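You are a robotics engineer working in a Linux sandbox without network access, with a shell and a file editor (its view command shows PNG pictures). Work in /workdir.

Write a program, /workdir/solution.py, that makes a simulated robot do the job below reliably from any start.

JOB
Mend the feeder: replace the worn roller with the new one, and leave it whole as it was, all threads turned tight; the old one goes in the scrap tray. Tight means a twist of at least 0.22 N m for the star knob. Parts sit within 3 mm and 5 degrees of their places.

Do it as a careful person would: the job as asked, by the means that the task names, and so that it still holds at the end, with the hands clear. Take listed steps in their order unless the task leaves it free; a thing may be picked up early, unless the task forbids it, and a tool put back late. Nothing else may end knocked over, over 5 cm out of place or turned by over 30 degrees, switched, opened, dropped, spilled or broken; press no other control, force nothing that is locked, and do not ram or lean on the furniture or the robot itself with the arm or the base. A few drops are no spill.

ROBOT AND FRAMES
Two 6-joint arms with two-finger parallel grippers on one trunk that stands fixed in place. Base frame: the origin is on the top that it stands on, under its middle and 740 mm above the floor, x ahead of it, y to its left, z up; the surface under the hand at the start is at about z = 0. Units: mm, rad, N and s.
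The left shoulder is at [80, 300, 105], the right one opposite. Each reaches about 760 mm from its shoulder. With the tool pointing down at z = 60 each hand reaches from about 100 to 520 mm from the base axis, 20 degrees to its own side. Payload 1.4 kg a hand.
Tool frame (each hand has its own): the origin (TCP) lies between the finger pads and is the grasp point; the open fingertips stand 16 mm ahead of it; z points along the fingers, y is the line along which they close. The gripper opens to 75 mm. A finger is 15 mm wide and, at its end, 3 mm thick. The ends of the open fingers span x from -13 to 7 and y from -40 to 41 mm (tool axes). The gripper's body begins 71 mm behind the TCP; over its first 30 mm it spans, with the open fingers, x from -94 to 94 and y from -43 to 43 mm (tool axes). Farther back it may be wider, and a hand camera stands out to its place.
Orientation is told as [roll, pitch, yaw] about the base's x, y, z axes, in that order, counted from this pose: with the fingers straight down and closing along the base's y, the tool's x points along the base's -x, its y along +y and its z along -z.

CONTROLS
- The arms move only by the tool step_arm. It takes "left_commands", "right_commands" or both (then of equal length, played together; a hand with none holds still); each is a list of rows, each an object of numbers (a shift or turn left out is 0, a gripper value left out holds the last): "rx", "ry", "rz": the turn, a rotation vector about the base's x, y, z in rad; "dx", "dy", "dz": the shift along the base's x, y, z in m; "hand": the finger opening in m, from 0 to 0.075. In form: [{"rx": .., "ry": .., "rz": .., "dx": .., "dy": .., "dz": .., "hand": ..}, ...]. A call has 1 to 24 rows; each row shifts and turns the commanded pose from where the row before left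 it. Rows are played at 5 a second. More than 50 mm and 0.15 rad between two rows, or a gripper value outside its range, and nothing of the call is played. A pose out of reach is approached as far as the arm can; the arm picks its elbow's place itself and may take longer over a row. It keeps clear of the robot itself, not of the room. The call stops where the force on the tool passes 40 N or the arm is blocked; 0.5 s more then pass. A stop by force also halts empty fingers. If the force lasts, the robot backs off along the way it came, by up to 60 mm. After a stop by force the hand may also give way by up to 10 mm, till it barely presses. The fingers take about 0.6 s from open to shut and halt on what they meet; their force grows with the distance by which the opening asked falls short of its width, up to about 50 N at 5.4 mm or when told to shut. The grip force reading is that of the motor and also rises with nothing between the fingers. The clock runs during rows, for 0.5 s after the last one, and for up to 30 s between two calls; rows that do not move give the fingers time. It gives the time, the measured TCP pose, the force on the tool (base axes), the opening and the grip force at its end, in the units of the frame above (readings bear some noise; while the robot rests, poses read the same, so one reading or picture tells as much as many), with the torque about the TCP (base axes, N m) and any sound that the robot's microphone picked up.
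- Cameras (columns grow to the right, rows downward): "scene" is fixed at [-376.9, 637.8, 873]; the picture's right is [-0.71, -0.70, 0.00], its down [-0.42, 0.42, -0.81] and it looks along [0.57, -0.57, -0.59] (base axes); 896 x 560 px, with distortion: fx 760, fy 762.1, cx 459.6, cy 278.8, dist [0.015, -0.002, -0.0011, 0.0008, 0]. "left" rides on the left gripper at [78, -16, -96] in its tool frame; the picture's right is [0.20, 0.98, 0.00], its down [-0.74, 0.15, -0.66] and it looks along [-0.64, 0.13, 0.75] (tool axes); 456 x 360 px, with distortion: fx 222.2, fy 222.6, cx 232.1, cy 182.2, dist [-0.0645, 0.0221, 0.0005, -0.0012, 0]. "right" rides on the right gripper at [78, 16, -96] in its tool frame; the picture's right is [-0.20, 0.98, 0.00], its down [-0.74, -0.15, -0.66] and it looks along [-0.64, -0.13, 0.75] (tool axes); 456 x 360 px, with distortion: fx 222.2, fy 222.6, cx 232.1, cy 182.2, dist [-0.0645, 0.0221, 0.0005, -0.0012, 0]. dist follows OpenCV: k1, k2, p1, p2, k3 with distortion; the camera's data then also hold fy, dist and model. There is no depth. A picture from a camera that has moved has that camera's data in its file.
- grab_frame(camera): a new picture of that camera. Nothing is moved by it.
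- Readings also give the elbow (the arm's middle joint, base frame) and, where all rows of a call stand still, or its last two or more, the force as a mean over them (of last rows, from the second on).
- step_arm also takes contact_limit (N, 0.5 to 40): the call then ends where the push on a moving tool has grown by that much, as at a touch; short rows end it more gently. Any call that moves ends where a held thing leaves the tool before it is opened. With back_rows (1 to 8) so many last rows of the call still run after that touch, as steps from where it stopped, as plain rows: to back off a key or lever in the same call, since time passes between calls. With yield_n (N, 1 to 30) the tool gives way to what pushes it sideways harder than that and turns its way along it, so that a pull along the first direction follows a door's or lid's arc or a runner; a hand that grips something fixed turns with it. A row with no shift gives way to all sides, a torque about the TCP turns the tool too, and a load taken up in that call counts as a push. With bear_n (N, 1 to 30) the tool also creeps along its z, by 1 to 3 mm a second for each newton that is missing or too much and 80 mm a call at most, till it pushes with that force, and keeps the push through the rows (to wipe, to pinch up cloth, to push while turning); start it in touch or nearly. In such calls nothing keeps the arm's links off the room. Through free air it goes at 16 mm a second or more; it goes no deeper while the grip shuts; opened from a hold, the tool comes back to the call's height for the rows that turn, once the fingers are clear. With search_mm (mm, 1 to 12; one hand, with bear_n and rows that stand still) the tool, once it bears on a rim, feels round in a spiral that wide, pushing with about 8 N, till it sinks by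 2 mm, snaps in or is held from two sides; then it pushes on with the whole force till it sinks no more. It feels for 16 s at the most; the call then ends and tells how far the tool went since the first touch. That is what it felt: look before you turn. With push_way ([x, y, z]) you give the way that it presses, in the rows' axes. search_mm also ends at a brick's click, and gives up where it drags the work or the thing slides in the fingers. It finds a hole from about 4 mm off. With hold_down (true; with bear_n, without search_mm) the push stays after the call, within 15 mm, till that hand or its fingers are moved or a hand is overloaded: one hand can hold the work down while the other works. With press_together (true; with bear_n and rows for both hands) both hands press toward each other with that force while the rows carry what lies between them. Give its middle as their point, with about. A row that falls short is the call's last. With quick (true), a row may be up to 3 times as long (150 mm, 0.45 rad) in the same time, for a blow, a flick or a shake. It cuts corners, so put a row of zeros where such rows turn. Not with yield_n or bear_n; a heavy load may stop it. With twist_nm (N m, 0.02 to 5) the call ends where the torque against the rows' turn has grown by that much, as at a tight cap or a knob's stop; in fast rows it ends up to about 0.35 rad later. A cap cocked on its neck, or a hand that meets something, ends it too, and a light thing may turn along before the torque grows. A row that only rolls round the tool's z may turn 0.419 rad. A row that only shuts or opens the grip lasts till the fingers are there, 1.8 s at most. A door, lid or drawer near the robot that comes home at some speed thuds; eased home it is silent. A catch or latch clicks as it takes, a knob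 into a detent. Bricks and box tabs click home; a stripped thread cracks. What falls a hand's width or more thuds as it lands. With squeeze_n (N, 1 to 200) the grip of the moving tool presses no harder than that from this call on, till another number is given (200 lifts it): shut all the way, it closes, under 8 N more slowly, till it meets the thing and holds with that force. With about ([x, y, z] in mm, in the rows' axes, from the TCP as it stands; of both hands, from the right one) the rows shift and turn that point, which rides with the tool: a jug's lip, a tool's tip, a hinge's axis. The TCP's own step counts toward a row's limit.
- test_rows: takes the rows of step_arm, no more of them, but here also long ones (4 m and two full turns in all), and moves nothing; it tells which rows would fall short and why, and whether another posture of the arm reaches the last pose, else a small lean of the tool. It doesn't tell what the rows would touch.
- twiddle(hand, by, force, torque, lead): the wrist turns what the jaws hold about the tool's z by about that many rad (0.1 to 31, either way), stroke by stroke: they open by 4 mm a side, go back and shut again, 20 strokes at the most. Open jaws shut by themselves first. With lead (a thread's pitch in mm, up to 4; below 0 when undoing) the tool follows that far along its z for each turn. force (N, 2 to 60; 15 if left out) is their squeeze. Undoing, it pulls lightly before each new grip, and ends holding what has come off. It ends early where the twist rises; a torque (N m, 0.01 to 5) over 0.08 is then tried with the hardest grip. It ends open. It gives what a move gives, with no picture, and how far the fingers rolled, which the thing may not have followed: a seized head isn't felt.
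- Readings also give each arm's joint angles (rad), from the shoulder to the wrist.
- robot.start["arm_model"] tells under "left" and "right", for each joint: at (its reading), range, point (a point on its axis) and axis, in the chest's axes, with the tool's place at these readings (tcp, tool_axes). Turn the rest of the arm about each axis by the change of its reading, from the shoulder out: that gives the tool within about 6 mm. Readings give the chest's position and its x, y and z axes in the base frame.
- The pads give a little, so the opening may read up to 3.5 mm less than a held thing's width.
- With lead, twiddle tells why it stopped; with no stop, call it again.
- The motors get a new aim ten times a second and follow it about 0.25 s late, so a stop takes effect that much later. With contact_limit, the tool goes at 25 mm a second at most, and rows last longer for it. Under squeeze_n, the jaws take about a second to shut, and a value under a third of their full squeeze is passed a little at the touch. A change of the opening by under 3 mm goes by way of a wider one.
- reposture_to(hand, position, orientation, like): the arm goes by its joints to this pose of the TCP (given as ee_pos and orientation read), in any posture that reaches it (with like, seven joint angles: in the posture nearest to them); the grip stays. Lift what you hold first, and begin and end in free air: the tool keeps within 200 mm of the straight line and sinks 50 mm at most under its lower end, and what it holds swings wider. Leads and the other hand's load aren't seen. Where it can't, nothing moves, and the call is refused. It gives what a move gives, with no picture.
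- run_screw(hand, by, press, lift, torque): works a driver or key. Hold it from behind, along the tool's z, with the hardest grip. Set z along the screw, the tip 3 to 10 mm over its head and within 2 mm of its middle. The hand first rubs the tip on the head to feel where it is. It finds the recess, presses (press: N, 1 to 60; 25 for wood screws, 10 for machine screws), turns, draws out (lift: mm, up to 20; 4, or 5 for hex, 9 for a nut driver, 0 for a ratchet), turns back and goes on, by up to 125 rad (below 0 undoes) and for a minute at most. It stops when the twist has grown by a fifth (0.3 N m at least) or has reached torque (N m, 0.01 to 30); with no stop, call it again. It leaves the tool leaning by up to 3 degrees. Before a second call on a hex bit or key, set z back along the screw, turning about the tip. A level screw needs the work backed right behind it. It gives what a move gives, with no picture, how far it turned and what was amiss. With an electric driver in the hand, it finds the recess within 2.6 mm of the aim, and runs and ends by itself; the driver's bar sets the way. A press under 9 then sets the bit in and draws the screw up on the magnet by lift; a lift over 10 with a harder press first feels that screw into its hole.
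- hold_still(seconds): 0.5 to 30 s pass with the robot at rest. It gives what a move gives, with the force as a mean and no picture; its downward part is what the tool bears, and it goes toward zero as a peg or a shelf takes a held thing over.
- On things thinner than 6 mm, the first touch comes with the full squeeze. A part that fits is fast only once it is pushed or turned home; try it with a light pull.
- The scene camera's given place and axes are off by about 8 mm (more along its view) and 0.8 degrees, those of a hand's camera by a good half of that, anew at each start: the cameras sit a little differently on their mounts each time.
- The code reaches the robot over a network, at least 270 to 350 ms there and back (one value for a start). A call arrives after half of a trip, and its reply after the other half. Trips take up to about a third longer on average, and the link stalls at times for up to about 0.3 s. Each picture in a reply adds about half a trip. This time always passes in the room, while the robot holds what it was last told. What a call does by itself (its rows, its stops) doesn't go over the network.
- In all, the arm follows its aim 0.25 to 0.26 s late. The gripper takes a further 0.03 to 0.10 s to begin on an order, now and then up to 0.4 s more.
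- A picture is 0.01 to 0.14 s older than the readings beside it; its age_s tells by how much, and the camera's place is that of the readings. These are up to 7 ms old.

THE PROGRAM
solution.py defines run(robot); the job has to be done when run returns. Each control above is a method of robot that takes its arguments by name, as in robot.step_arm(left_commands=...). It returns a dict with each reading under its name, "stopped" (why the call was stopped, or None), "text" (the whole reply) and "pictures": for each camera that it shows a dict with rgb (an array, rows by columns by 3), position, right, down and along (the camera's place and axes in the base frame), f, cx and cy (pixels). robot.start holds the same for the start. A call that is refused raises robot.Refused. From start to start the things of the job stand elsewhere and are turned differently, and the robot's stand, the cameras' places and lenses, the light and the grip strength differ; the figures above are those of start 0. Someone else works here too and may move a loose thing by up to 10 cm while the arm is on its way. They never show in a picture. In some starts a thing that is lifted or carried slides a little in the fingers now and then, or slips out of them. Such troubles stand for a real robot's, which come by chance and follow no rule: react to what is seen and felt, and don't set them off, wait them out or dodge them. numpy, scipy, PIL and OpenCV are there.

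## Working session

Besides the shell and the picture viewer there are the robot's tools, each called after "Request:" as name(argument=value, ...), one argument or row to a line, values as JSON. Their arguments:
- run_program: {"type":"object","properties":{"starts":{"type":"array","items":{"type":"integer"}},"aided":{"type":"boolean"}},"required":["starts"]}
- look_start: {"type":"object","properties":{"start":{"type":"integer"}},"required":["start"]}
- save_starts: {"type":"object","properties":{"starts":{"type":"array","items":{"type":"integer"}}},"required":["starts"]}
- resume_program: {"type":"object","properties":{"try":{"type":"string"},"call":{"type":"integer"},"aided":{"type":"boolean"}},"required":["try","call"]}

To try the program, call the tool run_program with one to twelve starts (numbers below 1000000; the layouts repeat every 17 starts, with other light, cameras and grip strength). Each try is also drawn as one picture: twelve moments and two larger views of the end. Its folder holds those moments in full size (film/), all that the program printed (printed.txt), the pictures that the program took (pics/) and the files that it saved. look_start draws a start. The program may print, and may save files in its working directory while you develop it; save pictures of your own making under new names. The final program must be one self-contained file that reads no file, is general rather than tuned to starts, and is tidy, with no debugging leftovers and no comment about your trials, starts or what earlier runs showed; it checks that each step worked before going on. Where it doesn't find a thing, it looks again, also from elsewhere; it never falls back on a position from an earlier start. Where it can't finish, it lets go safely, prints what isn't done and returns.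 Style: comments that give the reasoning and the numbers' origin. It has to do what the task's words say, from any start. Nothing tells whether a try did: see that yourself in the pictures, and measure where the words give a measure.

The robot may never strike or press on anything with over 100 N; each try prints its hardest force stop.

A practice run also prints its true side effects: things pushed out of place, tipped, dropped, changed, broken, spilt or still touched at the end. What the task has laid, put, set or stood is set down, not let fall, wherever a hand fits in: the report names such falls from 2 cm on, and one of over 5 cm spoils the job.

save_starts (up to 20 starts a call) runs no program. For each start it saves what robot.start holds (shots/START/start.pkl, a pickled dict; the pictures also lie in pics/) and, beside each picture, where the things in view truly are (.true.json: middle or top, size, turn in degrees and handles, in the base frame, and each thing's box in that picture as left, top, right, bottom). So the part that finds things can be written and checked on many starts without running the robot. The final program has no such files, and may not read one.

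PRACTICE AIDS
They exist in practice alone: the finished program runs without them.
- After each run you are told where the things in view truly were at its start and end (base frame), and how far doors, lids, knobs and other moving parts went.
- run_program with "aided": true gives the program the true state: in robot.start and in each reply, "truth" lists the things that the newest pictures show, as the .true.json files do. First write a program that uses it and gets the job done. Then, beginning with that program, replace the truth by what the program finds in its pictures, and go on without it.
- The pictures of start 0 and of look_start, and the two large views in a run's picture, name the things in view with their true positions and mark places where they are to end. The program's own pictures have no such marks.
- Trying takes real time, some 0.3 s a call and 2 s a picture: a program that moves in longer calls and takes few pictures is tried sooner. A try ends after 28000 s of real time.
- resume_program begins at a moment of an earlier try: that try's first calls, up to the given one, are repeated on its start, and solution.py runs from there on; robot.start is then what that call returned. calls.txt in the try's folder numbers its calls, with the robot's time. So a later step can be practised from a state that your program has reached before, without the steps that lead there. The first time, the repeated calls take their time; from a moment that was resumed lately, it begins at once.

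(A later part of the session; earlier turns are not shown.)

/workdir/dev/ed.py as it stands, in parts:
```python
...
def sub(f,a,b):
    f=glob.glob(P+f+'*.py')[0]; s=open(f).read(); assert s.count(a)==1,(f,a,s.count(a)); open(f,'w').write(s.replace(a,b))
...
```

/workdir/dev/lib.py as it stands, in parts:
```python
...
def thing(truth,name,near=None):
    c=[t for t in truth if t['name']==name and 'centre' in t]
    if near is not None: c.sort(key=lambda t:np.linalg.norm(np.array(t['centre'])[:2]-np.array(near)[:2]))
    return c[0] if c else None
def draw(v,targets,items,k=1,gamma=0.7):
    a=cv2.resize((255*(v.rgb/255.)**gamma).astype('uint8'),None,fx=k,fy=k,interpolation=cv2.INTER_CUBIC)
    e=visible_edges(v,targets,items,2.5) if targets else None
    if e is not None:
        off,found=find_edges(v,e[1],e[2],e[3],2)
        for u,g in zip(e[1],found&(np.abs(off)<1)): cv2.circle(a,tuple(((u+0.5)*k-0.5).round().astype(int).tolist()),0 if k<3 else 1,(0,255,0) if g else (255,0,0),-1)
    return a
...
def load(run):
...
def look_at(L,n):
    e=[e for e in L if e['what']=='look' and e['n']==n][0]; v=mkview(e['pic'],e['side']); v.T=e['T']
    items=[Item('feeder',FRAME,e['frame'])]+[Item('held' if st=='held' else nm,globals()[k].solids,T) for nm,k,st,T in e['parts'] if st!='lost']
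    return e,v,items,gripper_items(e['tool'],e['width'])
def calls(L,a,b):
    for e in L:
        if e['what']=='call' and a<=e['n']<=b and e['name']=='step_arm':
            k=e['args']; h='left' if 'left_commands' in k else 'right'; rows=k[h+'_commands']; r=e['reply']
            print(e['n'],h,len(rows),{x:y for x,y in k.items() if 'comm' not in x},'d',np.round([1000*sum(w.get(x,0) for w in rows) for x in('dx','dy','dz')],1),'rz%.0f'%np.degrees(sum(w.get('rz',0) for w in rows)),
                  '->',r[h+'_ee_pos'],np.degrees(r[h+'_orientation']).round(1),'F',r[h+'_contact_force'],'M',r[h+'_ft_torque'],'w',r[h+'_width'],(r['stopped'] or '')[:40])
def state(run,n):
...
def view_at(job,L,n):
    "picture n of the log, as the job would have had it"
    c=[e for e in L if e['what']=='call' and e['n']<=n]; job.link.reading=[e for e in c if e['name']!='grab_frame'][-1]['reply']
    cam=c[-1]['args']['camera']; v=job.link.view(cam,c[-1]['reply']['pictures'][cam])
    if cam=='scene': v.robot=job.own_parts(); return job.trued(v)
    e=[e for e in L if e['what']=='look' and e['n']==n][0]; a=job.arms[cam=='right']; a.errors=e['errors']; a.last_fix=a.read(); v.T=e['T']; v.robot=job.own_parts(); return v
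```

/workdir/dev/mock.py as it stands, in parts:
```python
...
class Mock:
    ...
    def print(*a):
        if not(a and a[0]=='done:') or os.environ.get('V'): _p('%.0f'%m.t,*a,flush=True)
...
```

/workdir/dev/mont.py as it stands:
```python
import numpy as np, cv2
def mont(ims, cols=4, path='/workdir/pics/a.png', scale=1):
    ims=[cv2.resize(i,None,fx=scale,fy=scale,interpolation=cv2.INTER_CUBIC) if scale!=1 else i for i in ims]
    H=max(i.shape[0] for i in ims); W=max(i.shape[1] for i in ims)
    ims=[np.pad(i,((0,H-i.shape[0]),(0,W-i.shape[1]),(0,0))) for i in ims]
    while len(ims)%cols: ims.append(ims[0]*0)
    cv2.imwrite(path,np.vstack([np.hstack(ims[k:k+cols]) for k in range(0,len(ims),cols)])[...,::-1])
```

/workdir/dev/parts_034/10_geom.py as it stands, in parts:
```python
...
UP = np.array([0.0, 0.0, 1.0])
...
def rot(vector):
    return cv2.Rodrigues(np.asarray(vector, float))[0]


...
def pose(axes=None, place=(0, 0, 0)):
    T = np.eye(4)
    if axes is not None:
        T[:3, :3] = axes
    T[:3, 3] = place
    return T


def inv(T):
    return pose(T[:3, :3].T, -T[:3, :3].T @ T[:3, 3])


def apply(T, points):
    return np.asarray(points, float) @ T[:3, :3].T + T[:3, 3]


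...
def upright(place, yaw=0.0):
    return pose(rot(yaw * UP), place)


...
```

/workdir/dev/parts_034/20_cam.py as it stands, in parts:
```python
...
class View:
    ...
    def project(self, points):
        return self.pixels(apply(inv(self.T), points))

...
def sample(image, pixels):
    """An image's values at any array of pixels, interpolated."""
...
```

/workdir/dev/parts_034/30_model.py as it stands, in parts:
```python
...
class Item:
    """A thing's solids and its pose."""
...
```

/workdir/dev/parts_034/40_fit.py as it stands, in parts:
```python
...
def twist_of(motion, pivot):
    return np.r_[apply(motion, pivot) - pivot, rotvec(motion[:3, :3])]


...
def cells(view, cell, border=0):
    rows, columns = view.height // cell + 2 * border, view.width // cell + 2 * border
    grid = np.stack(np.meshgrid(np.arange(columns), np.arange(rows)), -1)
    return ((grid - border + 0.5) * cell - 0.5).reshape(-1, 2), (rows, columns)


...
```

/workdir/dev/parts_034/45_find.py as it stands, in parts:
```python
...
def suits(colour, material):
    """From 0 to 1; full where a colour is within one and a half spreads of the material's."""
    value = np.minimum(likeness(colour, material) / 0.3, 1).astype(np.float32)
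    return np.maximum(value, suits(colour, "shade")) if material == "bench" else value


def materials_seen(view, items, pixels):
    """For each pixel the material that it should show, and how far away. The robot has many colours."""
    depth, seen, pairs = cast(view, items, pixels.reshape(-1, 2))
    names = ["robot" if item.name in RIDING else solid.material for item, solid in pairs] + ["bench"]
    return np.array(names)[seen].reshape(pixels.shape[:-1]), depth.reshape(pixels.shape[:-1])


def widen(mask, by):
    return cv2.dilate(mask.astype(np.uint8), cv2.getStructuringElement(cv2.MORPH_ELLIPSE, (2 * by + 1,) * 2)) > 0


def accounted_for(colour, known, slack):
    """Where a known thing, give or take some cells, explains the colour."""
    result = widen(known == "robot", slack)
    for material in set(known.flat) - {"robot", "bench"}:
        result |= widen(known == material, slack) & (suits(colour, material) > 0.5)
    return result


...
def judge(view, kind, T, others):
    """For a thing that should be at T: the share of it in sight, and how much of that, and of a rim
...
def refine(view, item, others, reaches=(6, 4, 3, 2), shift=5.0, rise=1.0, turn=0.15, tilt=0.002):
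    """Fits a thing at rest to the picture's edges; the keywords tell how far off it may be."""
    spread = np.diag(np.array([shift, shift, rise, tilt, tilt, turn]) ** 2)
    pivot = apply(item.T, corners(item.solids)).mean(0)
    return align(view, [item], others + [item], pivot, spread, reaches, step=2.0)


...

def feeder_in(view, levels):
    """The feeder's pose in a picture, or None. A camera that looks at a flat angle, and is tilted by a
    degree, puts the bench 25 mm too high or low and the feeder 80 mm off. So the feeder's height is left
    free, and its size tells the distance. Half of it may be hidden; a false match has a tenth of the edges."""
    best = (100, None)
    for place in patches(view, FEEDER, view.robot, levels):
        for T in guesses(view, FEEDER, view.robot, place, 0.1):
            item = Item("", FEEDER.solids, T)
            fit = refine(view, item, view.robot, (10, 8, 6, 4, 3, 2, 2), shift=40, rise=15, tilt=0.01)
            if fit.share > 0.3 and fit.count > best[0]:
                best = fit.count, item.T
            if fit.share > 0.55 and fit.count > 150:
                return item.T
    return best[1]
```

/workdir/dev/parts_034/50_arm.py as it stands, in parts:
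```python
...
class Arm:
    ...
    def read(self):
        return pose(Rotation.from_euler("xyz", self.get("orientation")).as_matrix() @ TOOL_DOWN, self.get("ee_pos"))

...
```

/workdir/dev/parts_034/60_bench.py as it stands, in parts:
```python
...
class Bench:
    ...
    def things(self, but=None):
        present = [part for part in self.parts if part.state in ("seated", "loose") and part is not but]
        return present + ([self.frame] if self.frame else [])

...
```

View /workdir/pics/a.png

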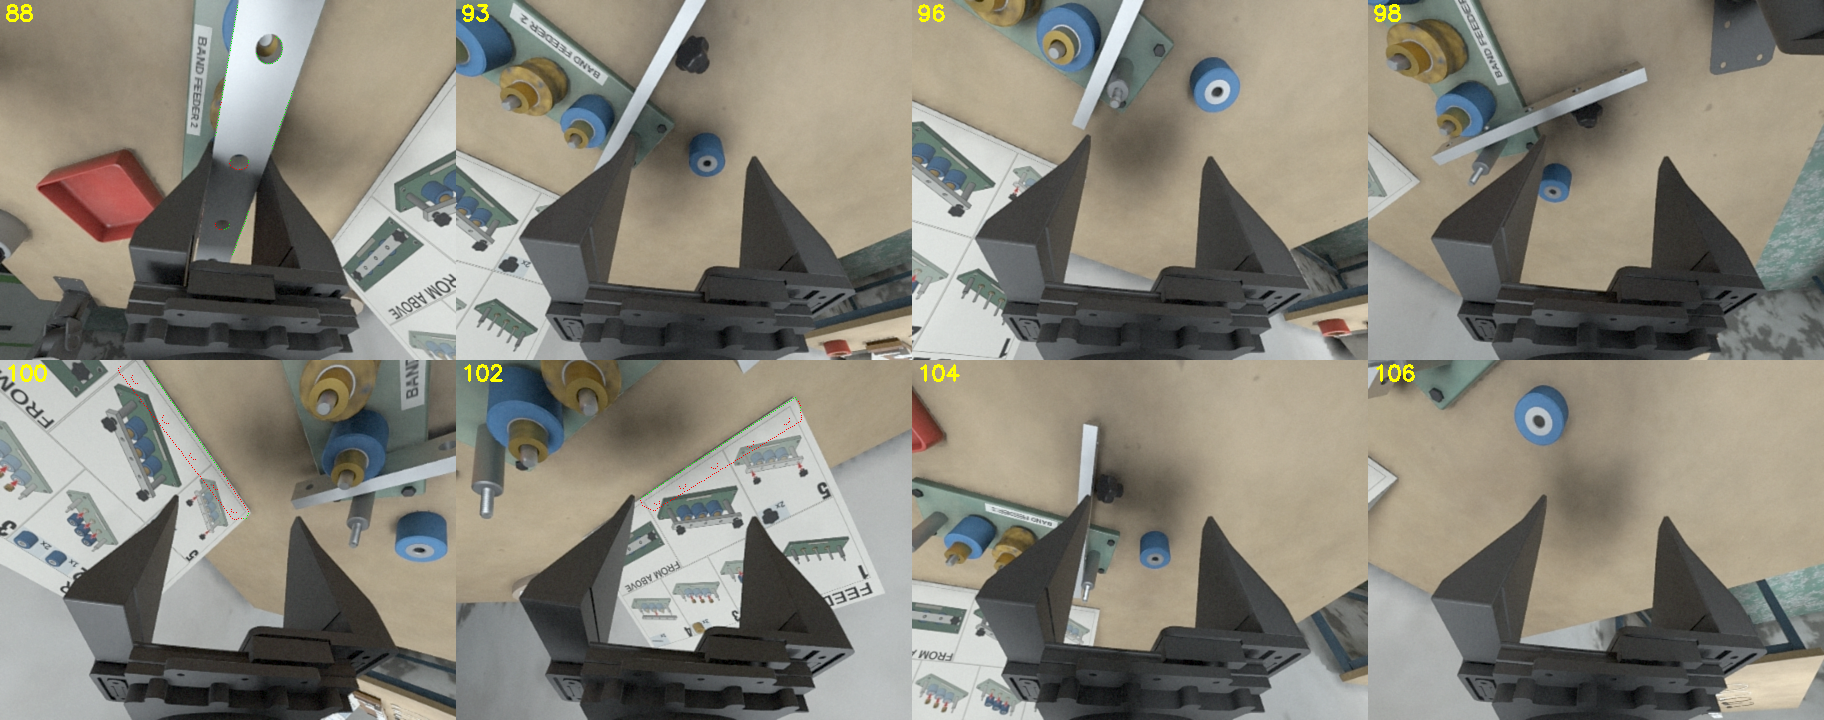

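```bash
cd /workdir/dev; cat > t_bar.py <<'EOF'
exec(open('lib.py').read())
L=load('035_start53'); ims=[]
T0=pose(rot(np.radians(7)*UP)@rot([0,-np.radians(6.4),0])@rot([np.pi/2,0,0]),[307,388,31])@pose(None,-BAR.middle)
for e in L:
    if e['what']=='look' and (93<=e['n']<=150):
        _,v,items,rob=look_at(L,e['n']); others=[i for i in items if i.name!='bar']+rob
        T=e['frame']@inv(upright([370,300,0],0))@T0
        it=Item('bar',BAR.solids,T); s0=judge(v,BAR,T,others)
        if s0[0]<0.2: continue
        fit=refine(v,it,others,(10,7,5,3,2,2),3.0,2.0,0.05,0.03)
        s=judge(v,BAR,it.T,others); print(e['n'],e['fixed'],'share %.2f least %.2f n %d sight %.2f match %.2f'%(fit.share,fit.least,fit.count,*s),twist_of(it.T@inv(T),T[:3,3])*[1,1,1,57,57,57])
        a=draw(v,[it],others+[it]); cv2.putText(a,str(e['n']),(5,20),0,0.7,(255,255,0),2); ims.append(a)
        m=(255*suits(v.colour,'alu')).astype('uint8'); ims.append(np.dstack([m]*3))
mont(ims[:12],4)
EOF
python3 t_bar.py; awk '{split($2,a,"#"); if (a[2]>=133 && a[2]<=166) print}' ../runs/035_start51/trace.txt | cut -c1-190 | head -20;  python3 - <<'EOF'
exec(open('lib.py').read())
L=load('035_start51'); calls(L,138,143)
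EOF
```

```text
93 True share 0.96 least 0.95 n 160 sight 0.51 match 0.87 [-0.45  0.31  1.91  0.06  0.65 -0.18]
96 True share 1.00 least 1.00 n 131 sight 0.43 match 0.93 [-1.2   0.1   0.76 -0.04 -0.33 -0.07]
98 True share 0.50 least 0.47 n 112 sight 0.85 match 0.65 [-0.5   0.12  0.07 -0.48 -0.22 -0.31]
100 True share 0.59 least 0.53 n 61 sight 0.38 match 0.61 [ 0.1   0.36 -0.07  0.    0.4  -0.09]
104 True share 0.89 least 0.88 n 76 sight 0.24 match 0.89 [ 5.82 -1.25 -1.55 -5.71  0.31 -0.8 ]
108 True share 0.63 least 0.58 n 62 sight 0.45 match 0.67 [ 0.45  0.19 -0.46 -0.65  0.28  0.04]
110 True share 0.00 least 0.00 n 0 sight 0.34 match 0.00 [0. 0. 0. 0. 0. 0.]
113 True share 0.51 least 0.48 n 98 sight 0.76 match 0.54 [-0.27  0.15 -0.08 -0.28 -0.1  -0.3 ]
115 True share 0.59 least 0.37 n 70 sight 0.37 match 0.69 [ 0.08  0.1  -0.07 -0.66  0.03 -0.28]
117 True share 0.96 least 0.95 n 152 sight 0.89 match 0.90 [ 9.99 -1.17 -0.87 -9.15  1.54 -1.55]
126 True share 0.45 least 0.40 n 74 sight 0.62 match 0.50 [ 0.09  0.42 -0.43 -0.6   0.38 -0.07]
144 True share 0.54 least 0.41 n 47 sight 0.38 match 0.27 [-0.63  0.45  0.1  -0.13  0.39 -0.27]
146 True share 0.57 least 0.37 n 62 sight 0.62 match 0.42 [-0.12  0.05  0.13 -0.03  0.31 -0.39]
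148 True share 0.66 least 0.57 n 79 sight 0.45 match 0.48 [-0.3   0.22  0.32 -0.01  0.38 -0.37]
150 True share 0.60 least 0.56 n 45 sight 0.46 match 0.37 [-0.05  0.11  0.   -0.08  0.39 -0.97]
341 #133      look right fixed 0.76/196 moved [ 0.6 -0.2  0.2] [ 0.  -0.2  0. ]
341 #133    track right collar -> True  
341 #133    put right <[210.0, -105.0, 0.0] y-75 t0> -> None  
341 #133 done: take off the collar
341 #133   STATE 4 call 133
341 #133    plan worn roller _ _ None -> (right,<[-0.4, -1.6, 36.9] y75 t10>)  
345 #135      look right fixed 0.92/381 moved [-0.1  0.1  0.2] [-0.1  0.   0.1]
349 #137      look right fixed 0.83/365 moved [-0.4  0.1  0. ] [-0.2  0.  -0. ]
357 #141 the worn roller slipped out of the fingers
363 #145      look right fixed 0.91/372 moved [-0.2  0.7  0.3] [0.1 0.1 0.2]
363 #145    locate worn roller _ 0.10 -> True  
367 #147      look right fixed 0.92/382 moved [ 0.5 -0.7  0.6] [-0.1 -0.1 -0.2]
371 #149      look right fixed 0.92/486 moved [ 0.3 -0.1  0.3] [-0.1 -0.   0. ]
371 #149    locate worn roller _ 0.28 -> True  
371 #149    inspect worn roller -> True  2.0s
371 #149    search worn roller -> None  2.8s
371 #149    plan worn roller _ _ None -> (right,<[-0.4, -1.6, 36.9] y75 t10>)  
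378 #151      look right fixed 0.87/357 moved [ 1.  -1.5 -0. ] [-0.2 -0.1 -0.3]
381 #153      look right fixed 0.85/377 moved [-0.  -0.4  0.2] [-0.1  0.  -0.1]
389 #158      look right fixed 0.95/261 moved [ 0.5 -0.1 -0.4] [-0.1  0.1  0. ] held 0.82 [ 0.17 -0.33  0.27 -0.05  0.12  0.27]
138 right 1 {} d [-0.1  0.9  4.3] rz-0 -> [373.2, -54.8, 53.4] [ 2.1 -9.  78. ] F [2.4, 3.0, 1.2] M [-0.03, 0.02, 0.06] w 65.4 
139 right 1 {} d [3.  2.5 6.3] rz0 -> [374.7, -53.0, 56.0] [ 1.8 -9.4 78.1] F [-1.0, -1.0, -1.7] M [0.03, -0.01, 0.02] w 65.4 
140 right 1 {} d [0. 0. 0.] rz0 -> [374.6, -52.7, 57.0] [ 1.9 -9.6 78.2] F [1.2, 1.4, 1.3] M [-0.02, 0.06, 0.0] w 46.0 
141 right 6 {'contact_limit': 30} d [ 0.   0.8 72.6] rz0 -> [374.8, -51.4, 106.4] [ 4.2 -7.2 77.9] F [-5.6, -4.3, -9.7] M [0.07, 0.04, -0.01] w 9.5 
142 right 6 {} d [ -1.3   0.2 -32.3] rz0 -> [375.4, -50.8, 105.0] [ 4.2 -7.2 77.9] F [-0.5, -0.4, 1.7] M [-0.01, -0.21, 0.02] w 9.5 
143 right 1 {} d [0. 0. 0.] rz0 -> [375.5, -50.9, 104.8] [ 4.2 -7.3 77.8] F [1.1, 2.1, 1.4] M [-0.06, 0.0, -0.01] w 47.5 
```

View /workdir/pics/a.png

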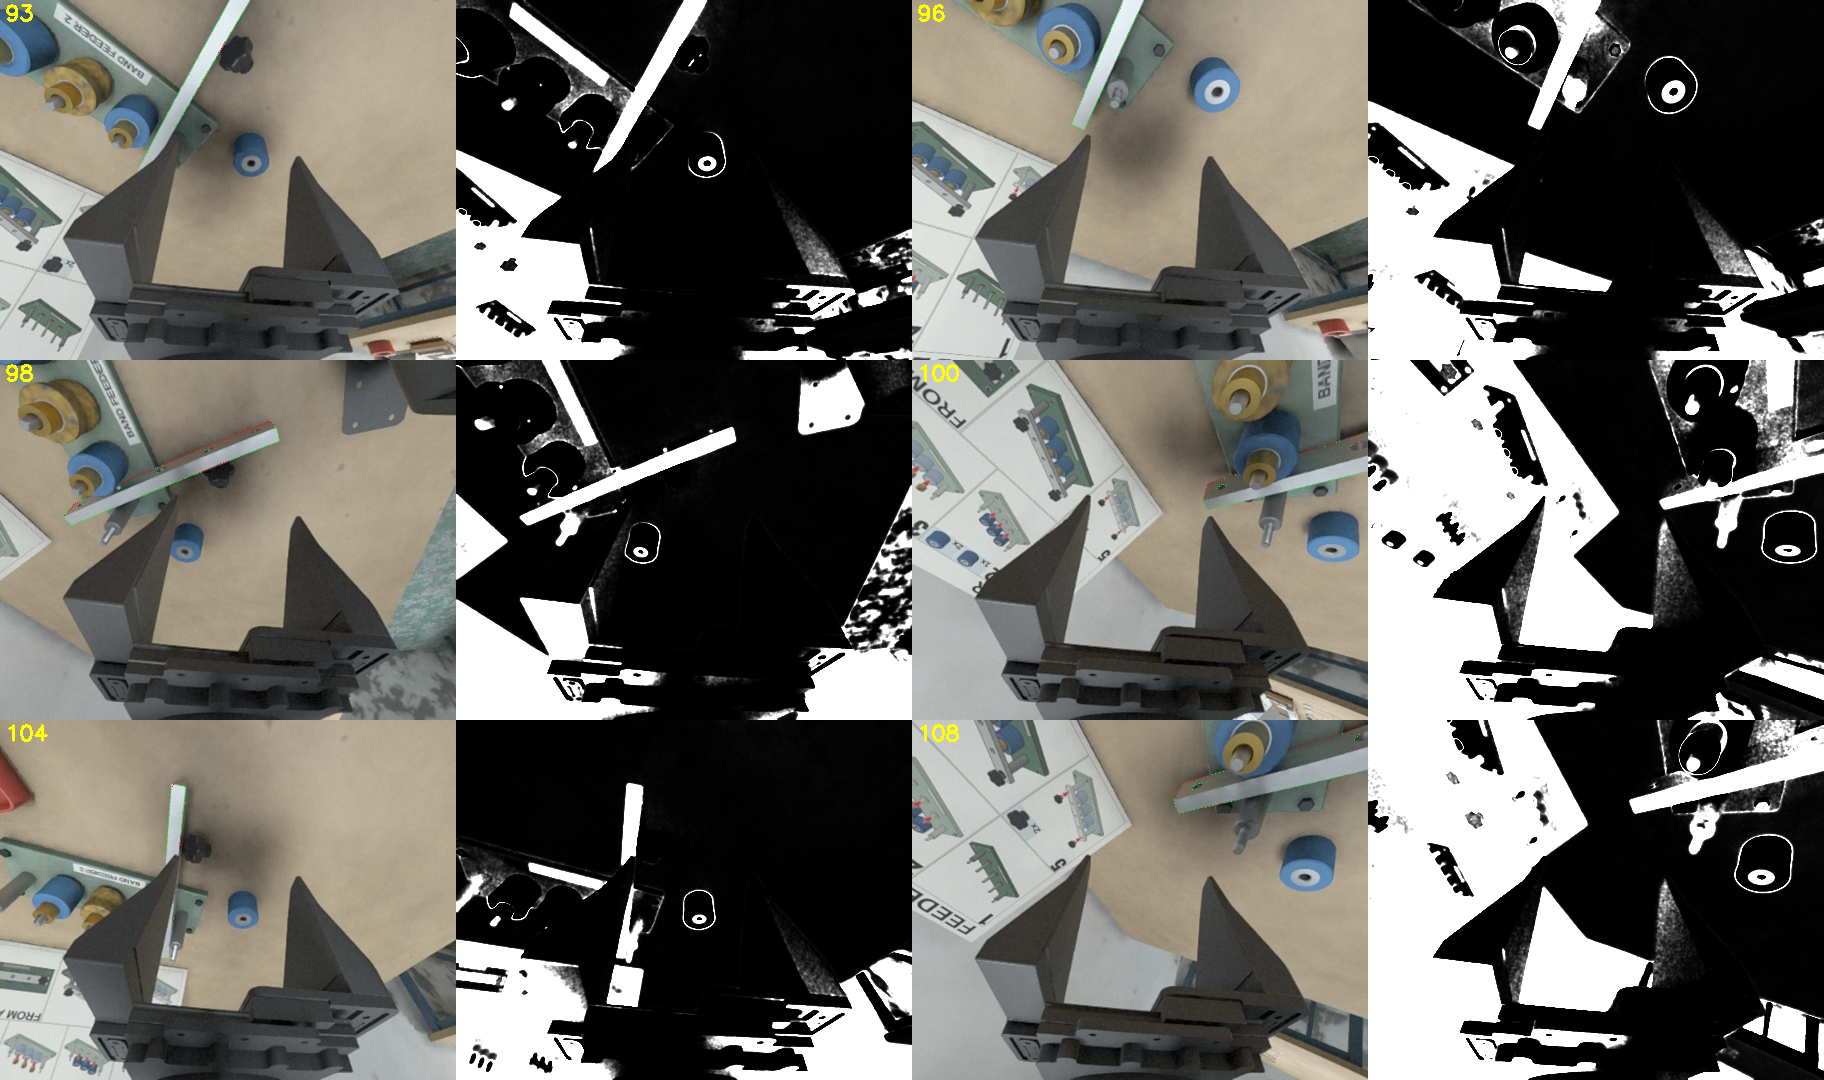

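```bash
cd /workdir/dev; sed -n 20,132p parts/10_geom.py; python3 - <<'EOF'
exec(open('/workdir/dev/ed.py').read())
sub('45','''def feeder_in(view, levels):''','''def strip_chart(view, others):
    """For cells of 2 px: how far (px) they lie inside the picture's unexplained bright metal, and how far
    the eye gets there before it meets a known thing."""
    pixels, shape = cells(view, 2)
    known, depth = materials_seen(view, others + view.robot, pixels.reshape(shape + (2,)))
    colour = sample(view.colour, pixels).reshape(shape + (3,))
    bright = ((suits(colour, "alu") > 0.5) & ~accounted_for(colour, known, 1)).astype(np.uint8)
    inside, outside = (cv2.distanceTransform(mask, cv2.DIST_L2, 3) for mask in (bright, 1 - bright))
    return np.dstack([2 * (inside - outside), np.where(widen(known == "robot", 2), 0, np.minimum(depth, 2000))]).astype(np.float32)


def tumbled_bar(views, others, near):
    """The pose near a place of a bar that lies flat or on its edge, at any incline, and for each picture how
    many of 18 stations along it speak for that, less those against. Its upright faces mirror the bench, so
    only the top face counts. Guesses (x, y, yaw, each end's height, on edge) are bred till its edges fit."""
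    charts, random = [strip_chart(view, others) for view in views], np.random.default_rng(0)
    swarm = random.uniform([-130, -130, 0, 0, 0, 0], [130, 130, np.pi, STUD_TOP, STUD_TOP, 1], (20000, 6))
    swarm[:, :2] += near[:2]
    for slack in np.geomspace(20, 1, 14):
        x, y, yaw, one_end, other_end, on_edge = swarm.T
        width, thickness = np.where(on_edge[:, None] > 0.5, BAR.size[[2, 1]], BAR.size[[1, 2]]).T
        incline = np.arcsin((other_end - one_end) / BAR.size[0])
        axes = Rotation.from_euler("ZY", np.column_stack([yaw, -incline])).as_matrix()
        middle = np.column_stack([x, y, (one_end + other_end) / 2]) + axes[:, :, 2] * thickness[:, None] / 2
        across = (width[:, None] / 2 + [-2, -2, 3, 3]) * [-1, 1, -1, 1]      # just inside and outside both edges
        points = ((middle + axes[:, :, 2] * thickness[:, None] / 2)[:, None, None]
                  + np.linspace(-131, 131, 18)[:, None, None] * axes[:, None, None, :, 0]
                  + across[:, None, :, None] * axes[:, None, None, :, 1])
        votes = []
        for view, chart in zip(views, charts):
            pixels, distance = view.project(points), np.linalg.norm(points - view.T[:3, 3], axis=3)
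            inward, depth = np.moveaxis(sample(chart, (pixels - 0.5) / 2), 3, 0)
            miss = np.maximum(inward * distance / view.K[0, 0] * [-1, -1, 1, 1], 0).sum(2)
            votes.append(((np.exp(-miss / slack) - 0.35) / 0.65 * (view.inside(pixels) & (depth > distance - 8)).all(2)).sum(1))
        order = np.argsort(-sum(votes))
        swarm = np.repeat(swarm[order[:150]], 20, axis=0)
        swarm += random.normal(size=swarm.shape) * random.random((len(swarm), 1)) * slack * [1, 1, 0.006, 1.5, 1.5, 0.02]
        swarm[:, :2] += random.normal(size=(len(swarm), 1)) * 2 * slack * np.column_stack([np.cos(swarm[:, 2]), np.sin(swarm[:, 2])])
        swarm[:, 3:5] = np.clip(swarm[:, 3:5], 0, STUD_TOP)
    best = order[0]
    roll = rot([np.pi / 2 * (on_edge[best] > 0.5), 0, 0])
    return pose(axes[best] @ roll, middle[best]) @ pose(None, -BAR.middle), np.array(votes)[:, best]


def feeder_in(view, levels):''')
EOF
cat > t_bar2.py <<'EOF'
exec(open('lib.py').read())
L=load('035_start53'); job=state('035_start53',79); bar=job.bench.bar; bar.state='lost'
T0=pose(rot(np.radians(7)*UP)@rot([0,-np.radians(6.4),0])@rot([np.pi/2,0,0]),[307,388,31])@pose(None,-BAR.middle)
T0=job.bench.frame.T@inv(upright([370,300,0],0))@T0; print('true',apply(T0,BAR.middle),T0[:3,0])
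for ns in ((93,96),(93,98),(96,98),(100,108),(98,104),(93,96,98,104),(113,117),(100,102),(144,146),(104,117)):
    vs=[view_at(job,L,n) for n in ns]; t=time.time()
    T,votes=tumbled_bar(vs,job.bench.things(bar),np.array([293,442,0.]))
    print(ns,votes.round(1),apply(T,BAR.middle)-apply(T0,BAR.middle),T[:3,0],'edge' if abs(T[2,1])>0.7 else 'flat','%.1fs'%(time.time()-t))
EOF
python3 t_bar2.py
```

```text
    return Rotation.from_matrix(matrix).as_rotvec()


def pose(axes=None, place=(0, 0, 0)):
    T = np.eye(4)
    if axes is not None:
        T[:3, :3] = axes
    T[:3, 3] = place
    return T


def inv(T):
    return pose(T[:3, :3].T, -T[:3, :3].T @ T[:3, 3])


def apply(T, points):
    return np.asarray(points, float) @ T[:3, :3].T + T[:3, 3]


def shifted(T, by):
    return pose(T[:3, :3], T[:3, 3] + by)


def unit(v):
    v = np.asarray(v, float)
    return v / np.maximum(np.linalg.norm(v, axis=-1, keepdims=True), 1e-12)


def wrap(angle, period=2 * np.pi):
    return (angle + period / 2) % period - period / 2


def tool_pose(place, yaw=0.0, lean=0.0):
    """Fingers down, turned by yaw, then leaned about their closing line (over 0: tips away from the camera)."""
    return pose(rot(yaw * UP) @ rot([0, -lean, 0]) @ TOOL_DOWN, place)


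def yaw_of(T):
    """A tool's or a part's turn about the vertical, told by its y axis: the line that the grip closes along."""
    return np.arctan2(-T[0, 1], T[1, 1])


def upright(place, yaw=0.0):
    return pose(rot(yaw * UP), place)


def tilt_of(T):
    return np.arccos(np.clip(T[2, 2], -1, 1))


def gap(A, B):
    """Shift and turn, both in base axes, that lead from pose A to pose B."""
    return B[:3, 3] - A[:3, 3], rotvec(B[:3, :3] @ A[:3, :3].T)


# ---------------------------------------------------------------- kinematics

class Chain:
    """One arm's joints as robot.start["arm_model"] tells them, moved into the base frame."""

    def __init__(self, model, chest):
        used = [i for i, axis in enumerate(model["axis"]) if np.linalg.norm(axis) > 0.5]
        self.used = used
        self.rest = np.array(model["at"])[used]
        self.range = np.array(model["range"])[used]
        self.points = np.array(model["point"])[used] + chest
        self.axes = unit(np.array(model["axis"])[used])
        u, _, vt = np.linalg.svd(np.array(model["tool_axes"]).T)
        self.tool = pose(u @ vt, np.array(model["tcp"]) + chest)

    def forward(self, q):
        """The tool's pose, and each joint's point and axis."""
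        R, t = np.eye(3), np.zeros(3)
        points, axes = np.empty((6, 3)), np.empty((6, 3))
        for i in range(6):
            points[i], axes[i] = R @ self.points[i] + t, R @ self.axes[i]
            step = rot(self.axes[i] * (q[i] - self.rest[i]))
            t = t + R @ (self.points[i] - step @ self.points[i])
            R = R @ step
        return pose(R, t) @ self.tool, points, axes

    @staticmethod
    def jacobian(T, points, axes):
        return np.vstack([np.cross(axes, T[:3, 3] - points).T, axes.T])

    def first_guess(self, T):
        q = self.rest.copy()
        offset = T[:3, 3] - self.points[0]
        heading = np.arctan2(offset[1], offset[0])
        rest = self.tool[:3, 3] - self.points[0]
        q[0] += (heading - np.arctan2(rest[1], rest[0])) * self.axes[0, 2]
        q[5] += wrap(yaw_of(T) - heading) * np.sign(self.axes[5, 2])
        return q

    def solve(self, T, near=None):
        """Joint angles for a tool pose in the elbow-up posture, ranges not minded; None if too far."""
        q = self.first_guess(T) if near is None else near
        weight = np.array([1, 1, 1, 200, 200, 200.0])
        for _ in range(25):
            now, points, axes = self.forward(q)
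            miss = np.concatenate(gap(now, T)) * weight
            if np.linalg.norm(miss) < 0.05:
                return q
            J = self.jacobian(now, points, axes) * weight[:, None]
            step = np.linalg.solve(J.T @ J + 4 * np.eye(6), J.T @ miss)
            q = q + step / max(1.0, np.abs(step).max() / 0.4)
        return None

    def room(self, q):
        """The least way (rad) that any joint has left; below 0 if out of reach."""
        return -1.0 if q is None else float(min((q - self.range[:, 0]).min(), (self.range[:, 1] - q).min()))

    def rates(self, q):
true [305.91 386.91  31.  ] [0.99 0.13 0.11]
(93, 96) [ 8. 10.] [15.18  1.56 26.87] [ 0.94  0.12 -0.32] edge 2.1s
(93, 98) [ 8.  16.5] [-4.    0.09 -3.59] [0.99 0.12 0.08] edge 1.8s
(96, 98) [ 8.  16.5] [-4.52 -0.24 -2.56] [0.99 0.13 0.08] edge 2.0s
(100, 108) [5.6 8. ] [ 7.   -2.28  4.83] [0.98 0.18 0.02] edge 1.9s
(98, 104) [16.5  5. ] [-3.47  0.4  -4.19] [0.99 0.13 0.08] edge 1.9s
(93, 96, 98, 104) [ 8.   8.  16.5  5. ] [-3.75  0.05 -4.04] [0.99 0.13 0.08] edge 2.7s
(113, 117) [13.9 13.6] [-3.97  0.08 -0.49] [0.99 0.12 0.11] edge 1.6s
(100, 102) [8. 0.] [ 15.31 -10.79  18.51] [ 0.92  0.34 -0.21] edge 1.7s
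(144, 146) [ 0. 18.] [-3.51 29.19 28.84] [ 0.18  0.95 -0.27] edge 2.0s
(104, 117) [ 5. 18.] [-15.57  -0.91   2.26] [ 0.99  0.08 -0.12] edge 2.2s
```

```bash
cd /workdir/dev; cat > t_bar3.py <<'EOF'
exec(open('lib.py').read())
L=load('035_start53'); job=state('035_start53',79); bar=job.bench.bar; bar.state='lost'; ims=[]
for ns in ((144,146),(104,117)):
    vs=[view_at(job,L,n) for n in ns]
    T,votes=tumbled_bar(vs,job.bench.things(bar),np.array([293,442,0.])); it=Item('bar',BAR.solids,T)
    ims+=[draw(v,[it],[it]+v.robot) for v in vs]
mont(ims,4)
EOF
python3 t_bar3.py
```

```text
(no output)
```

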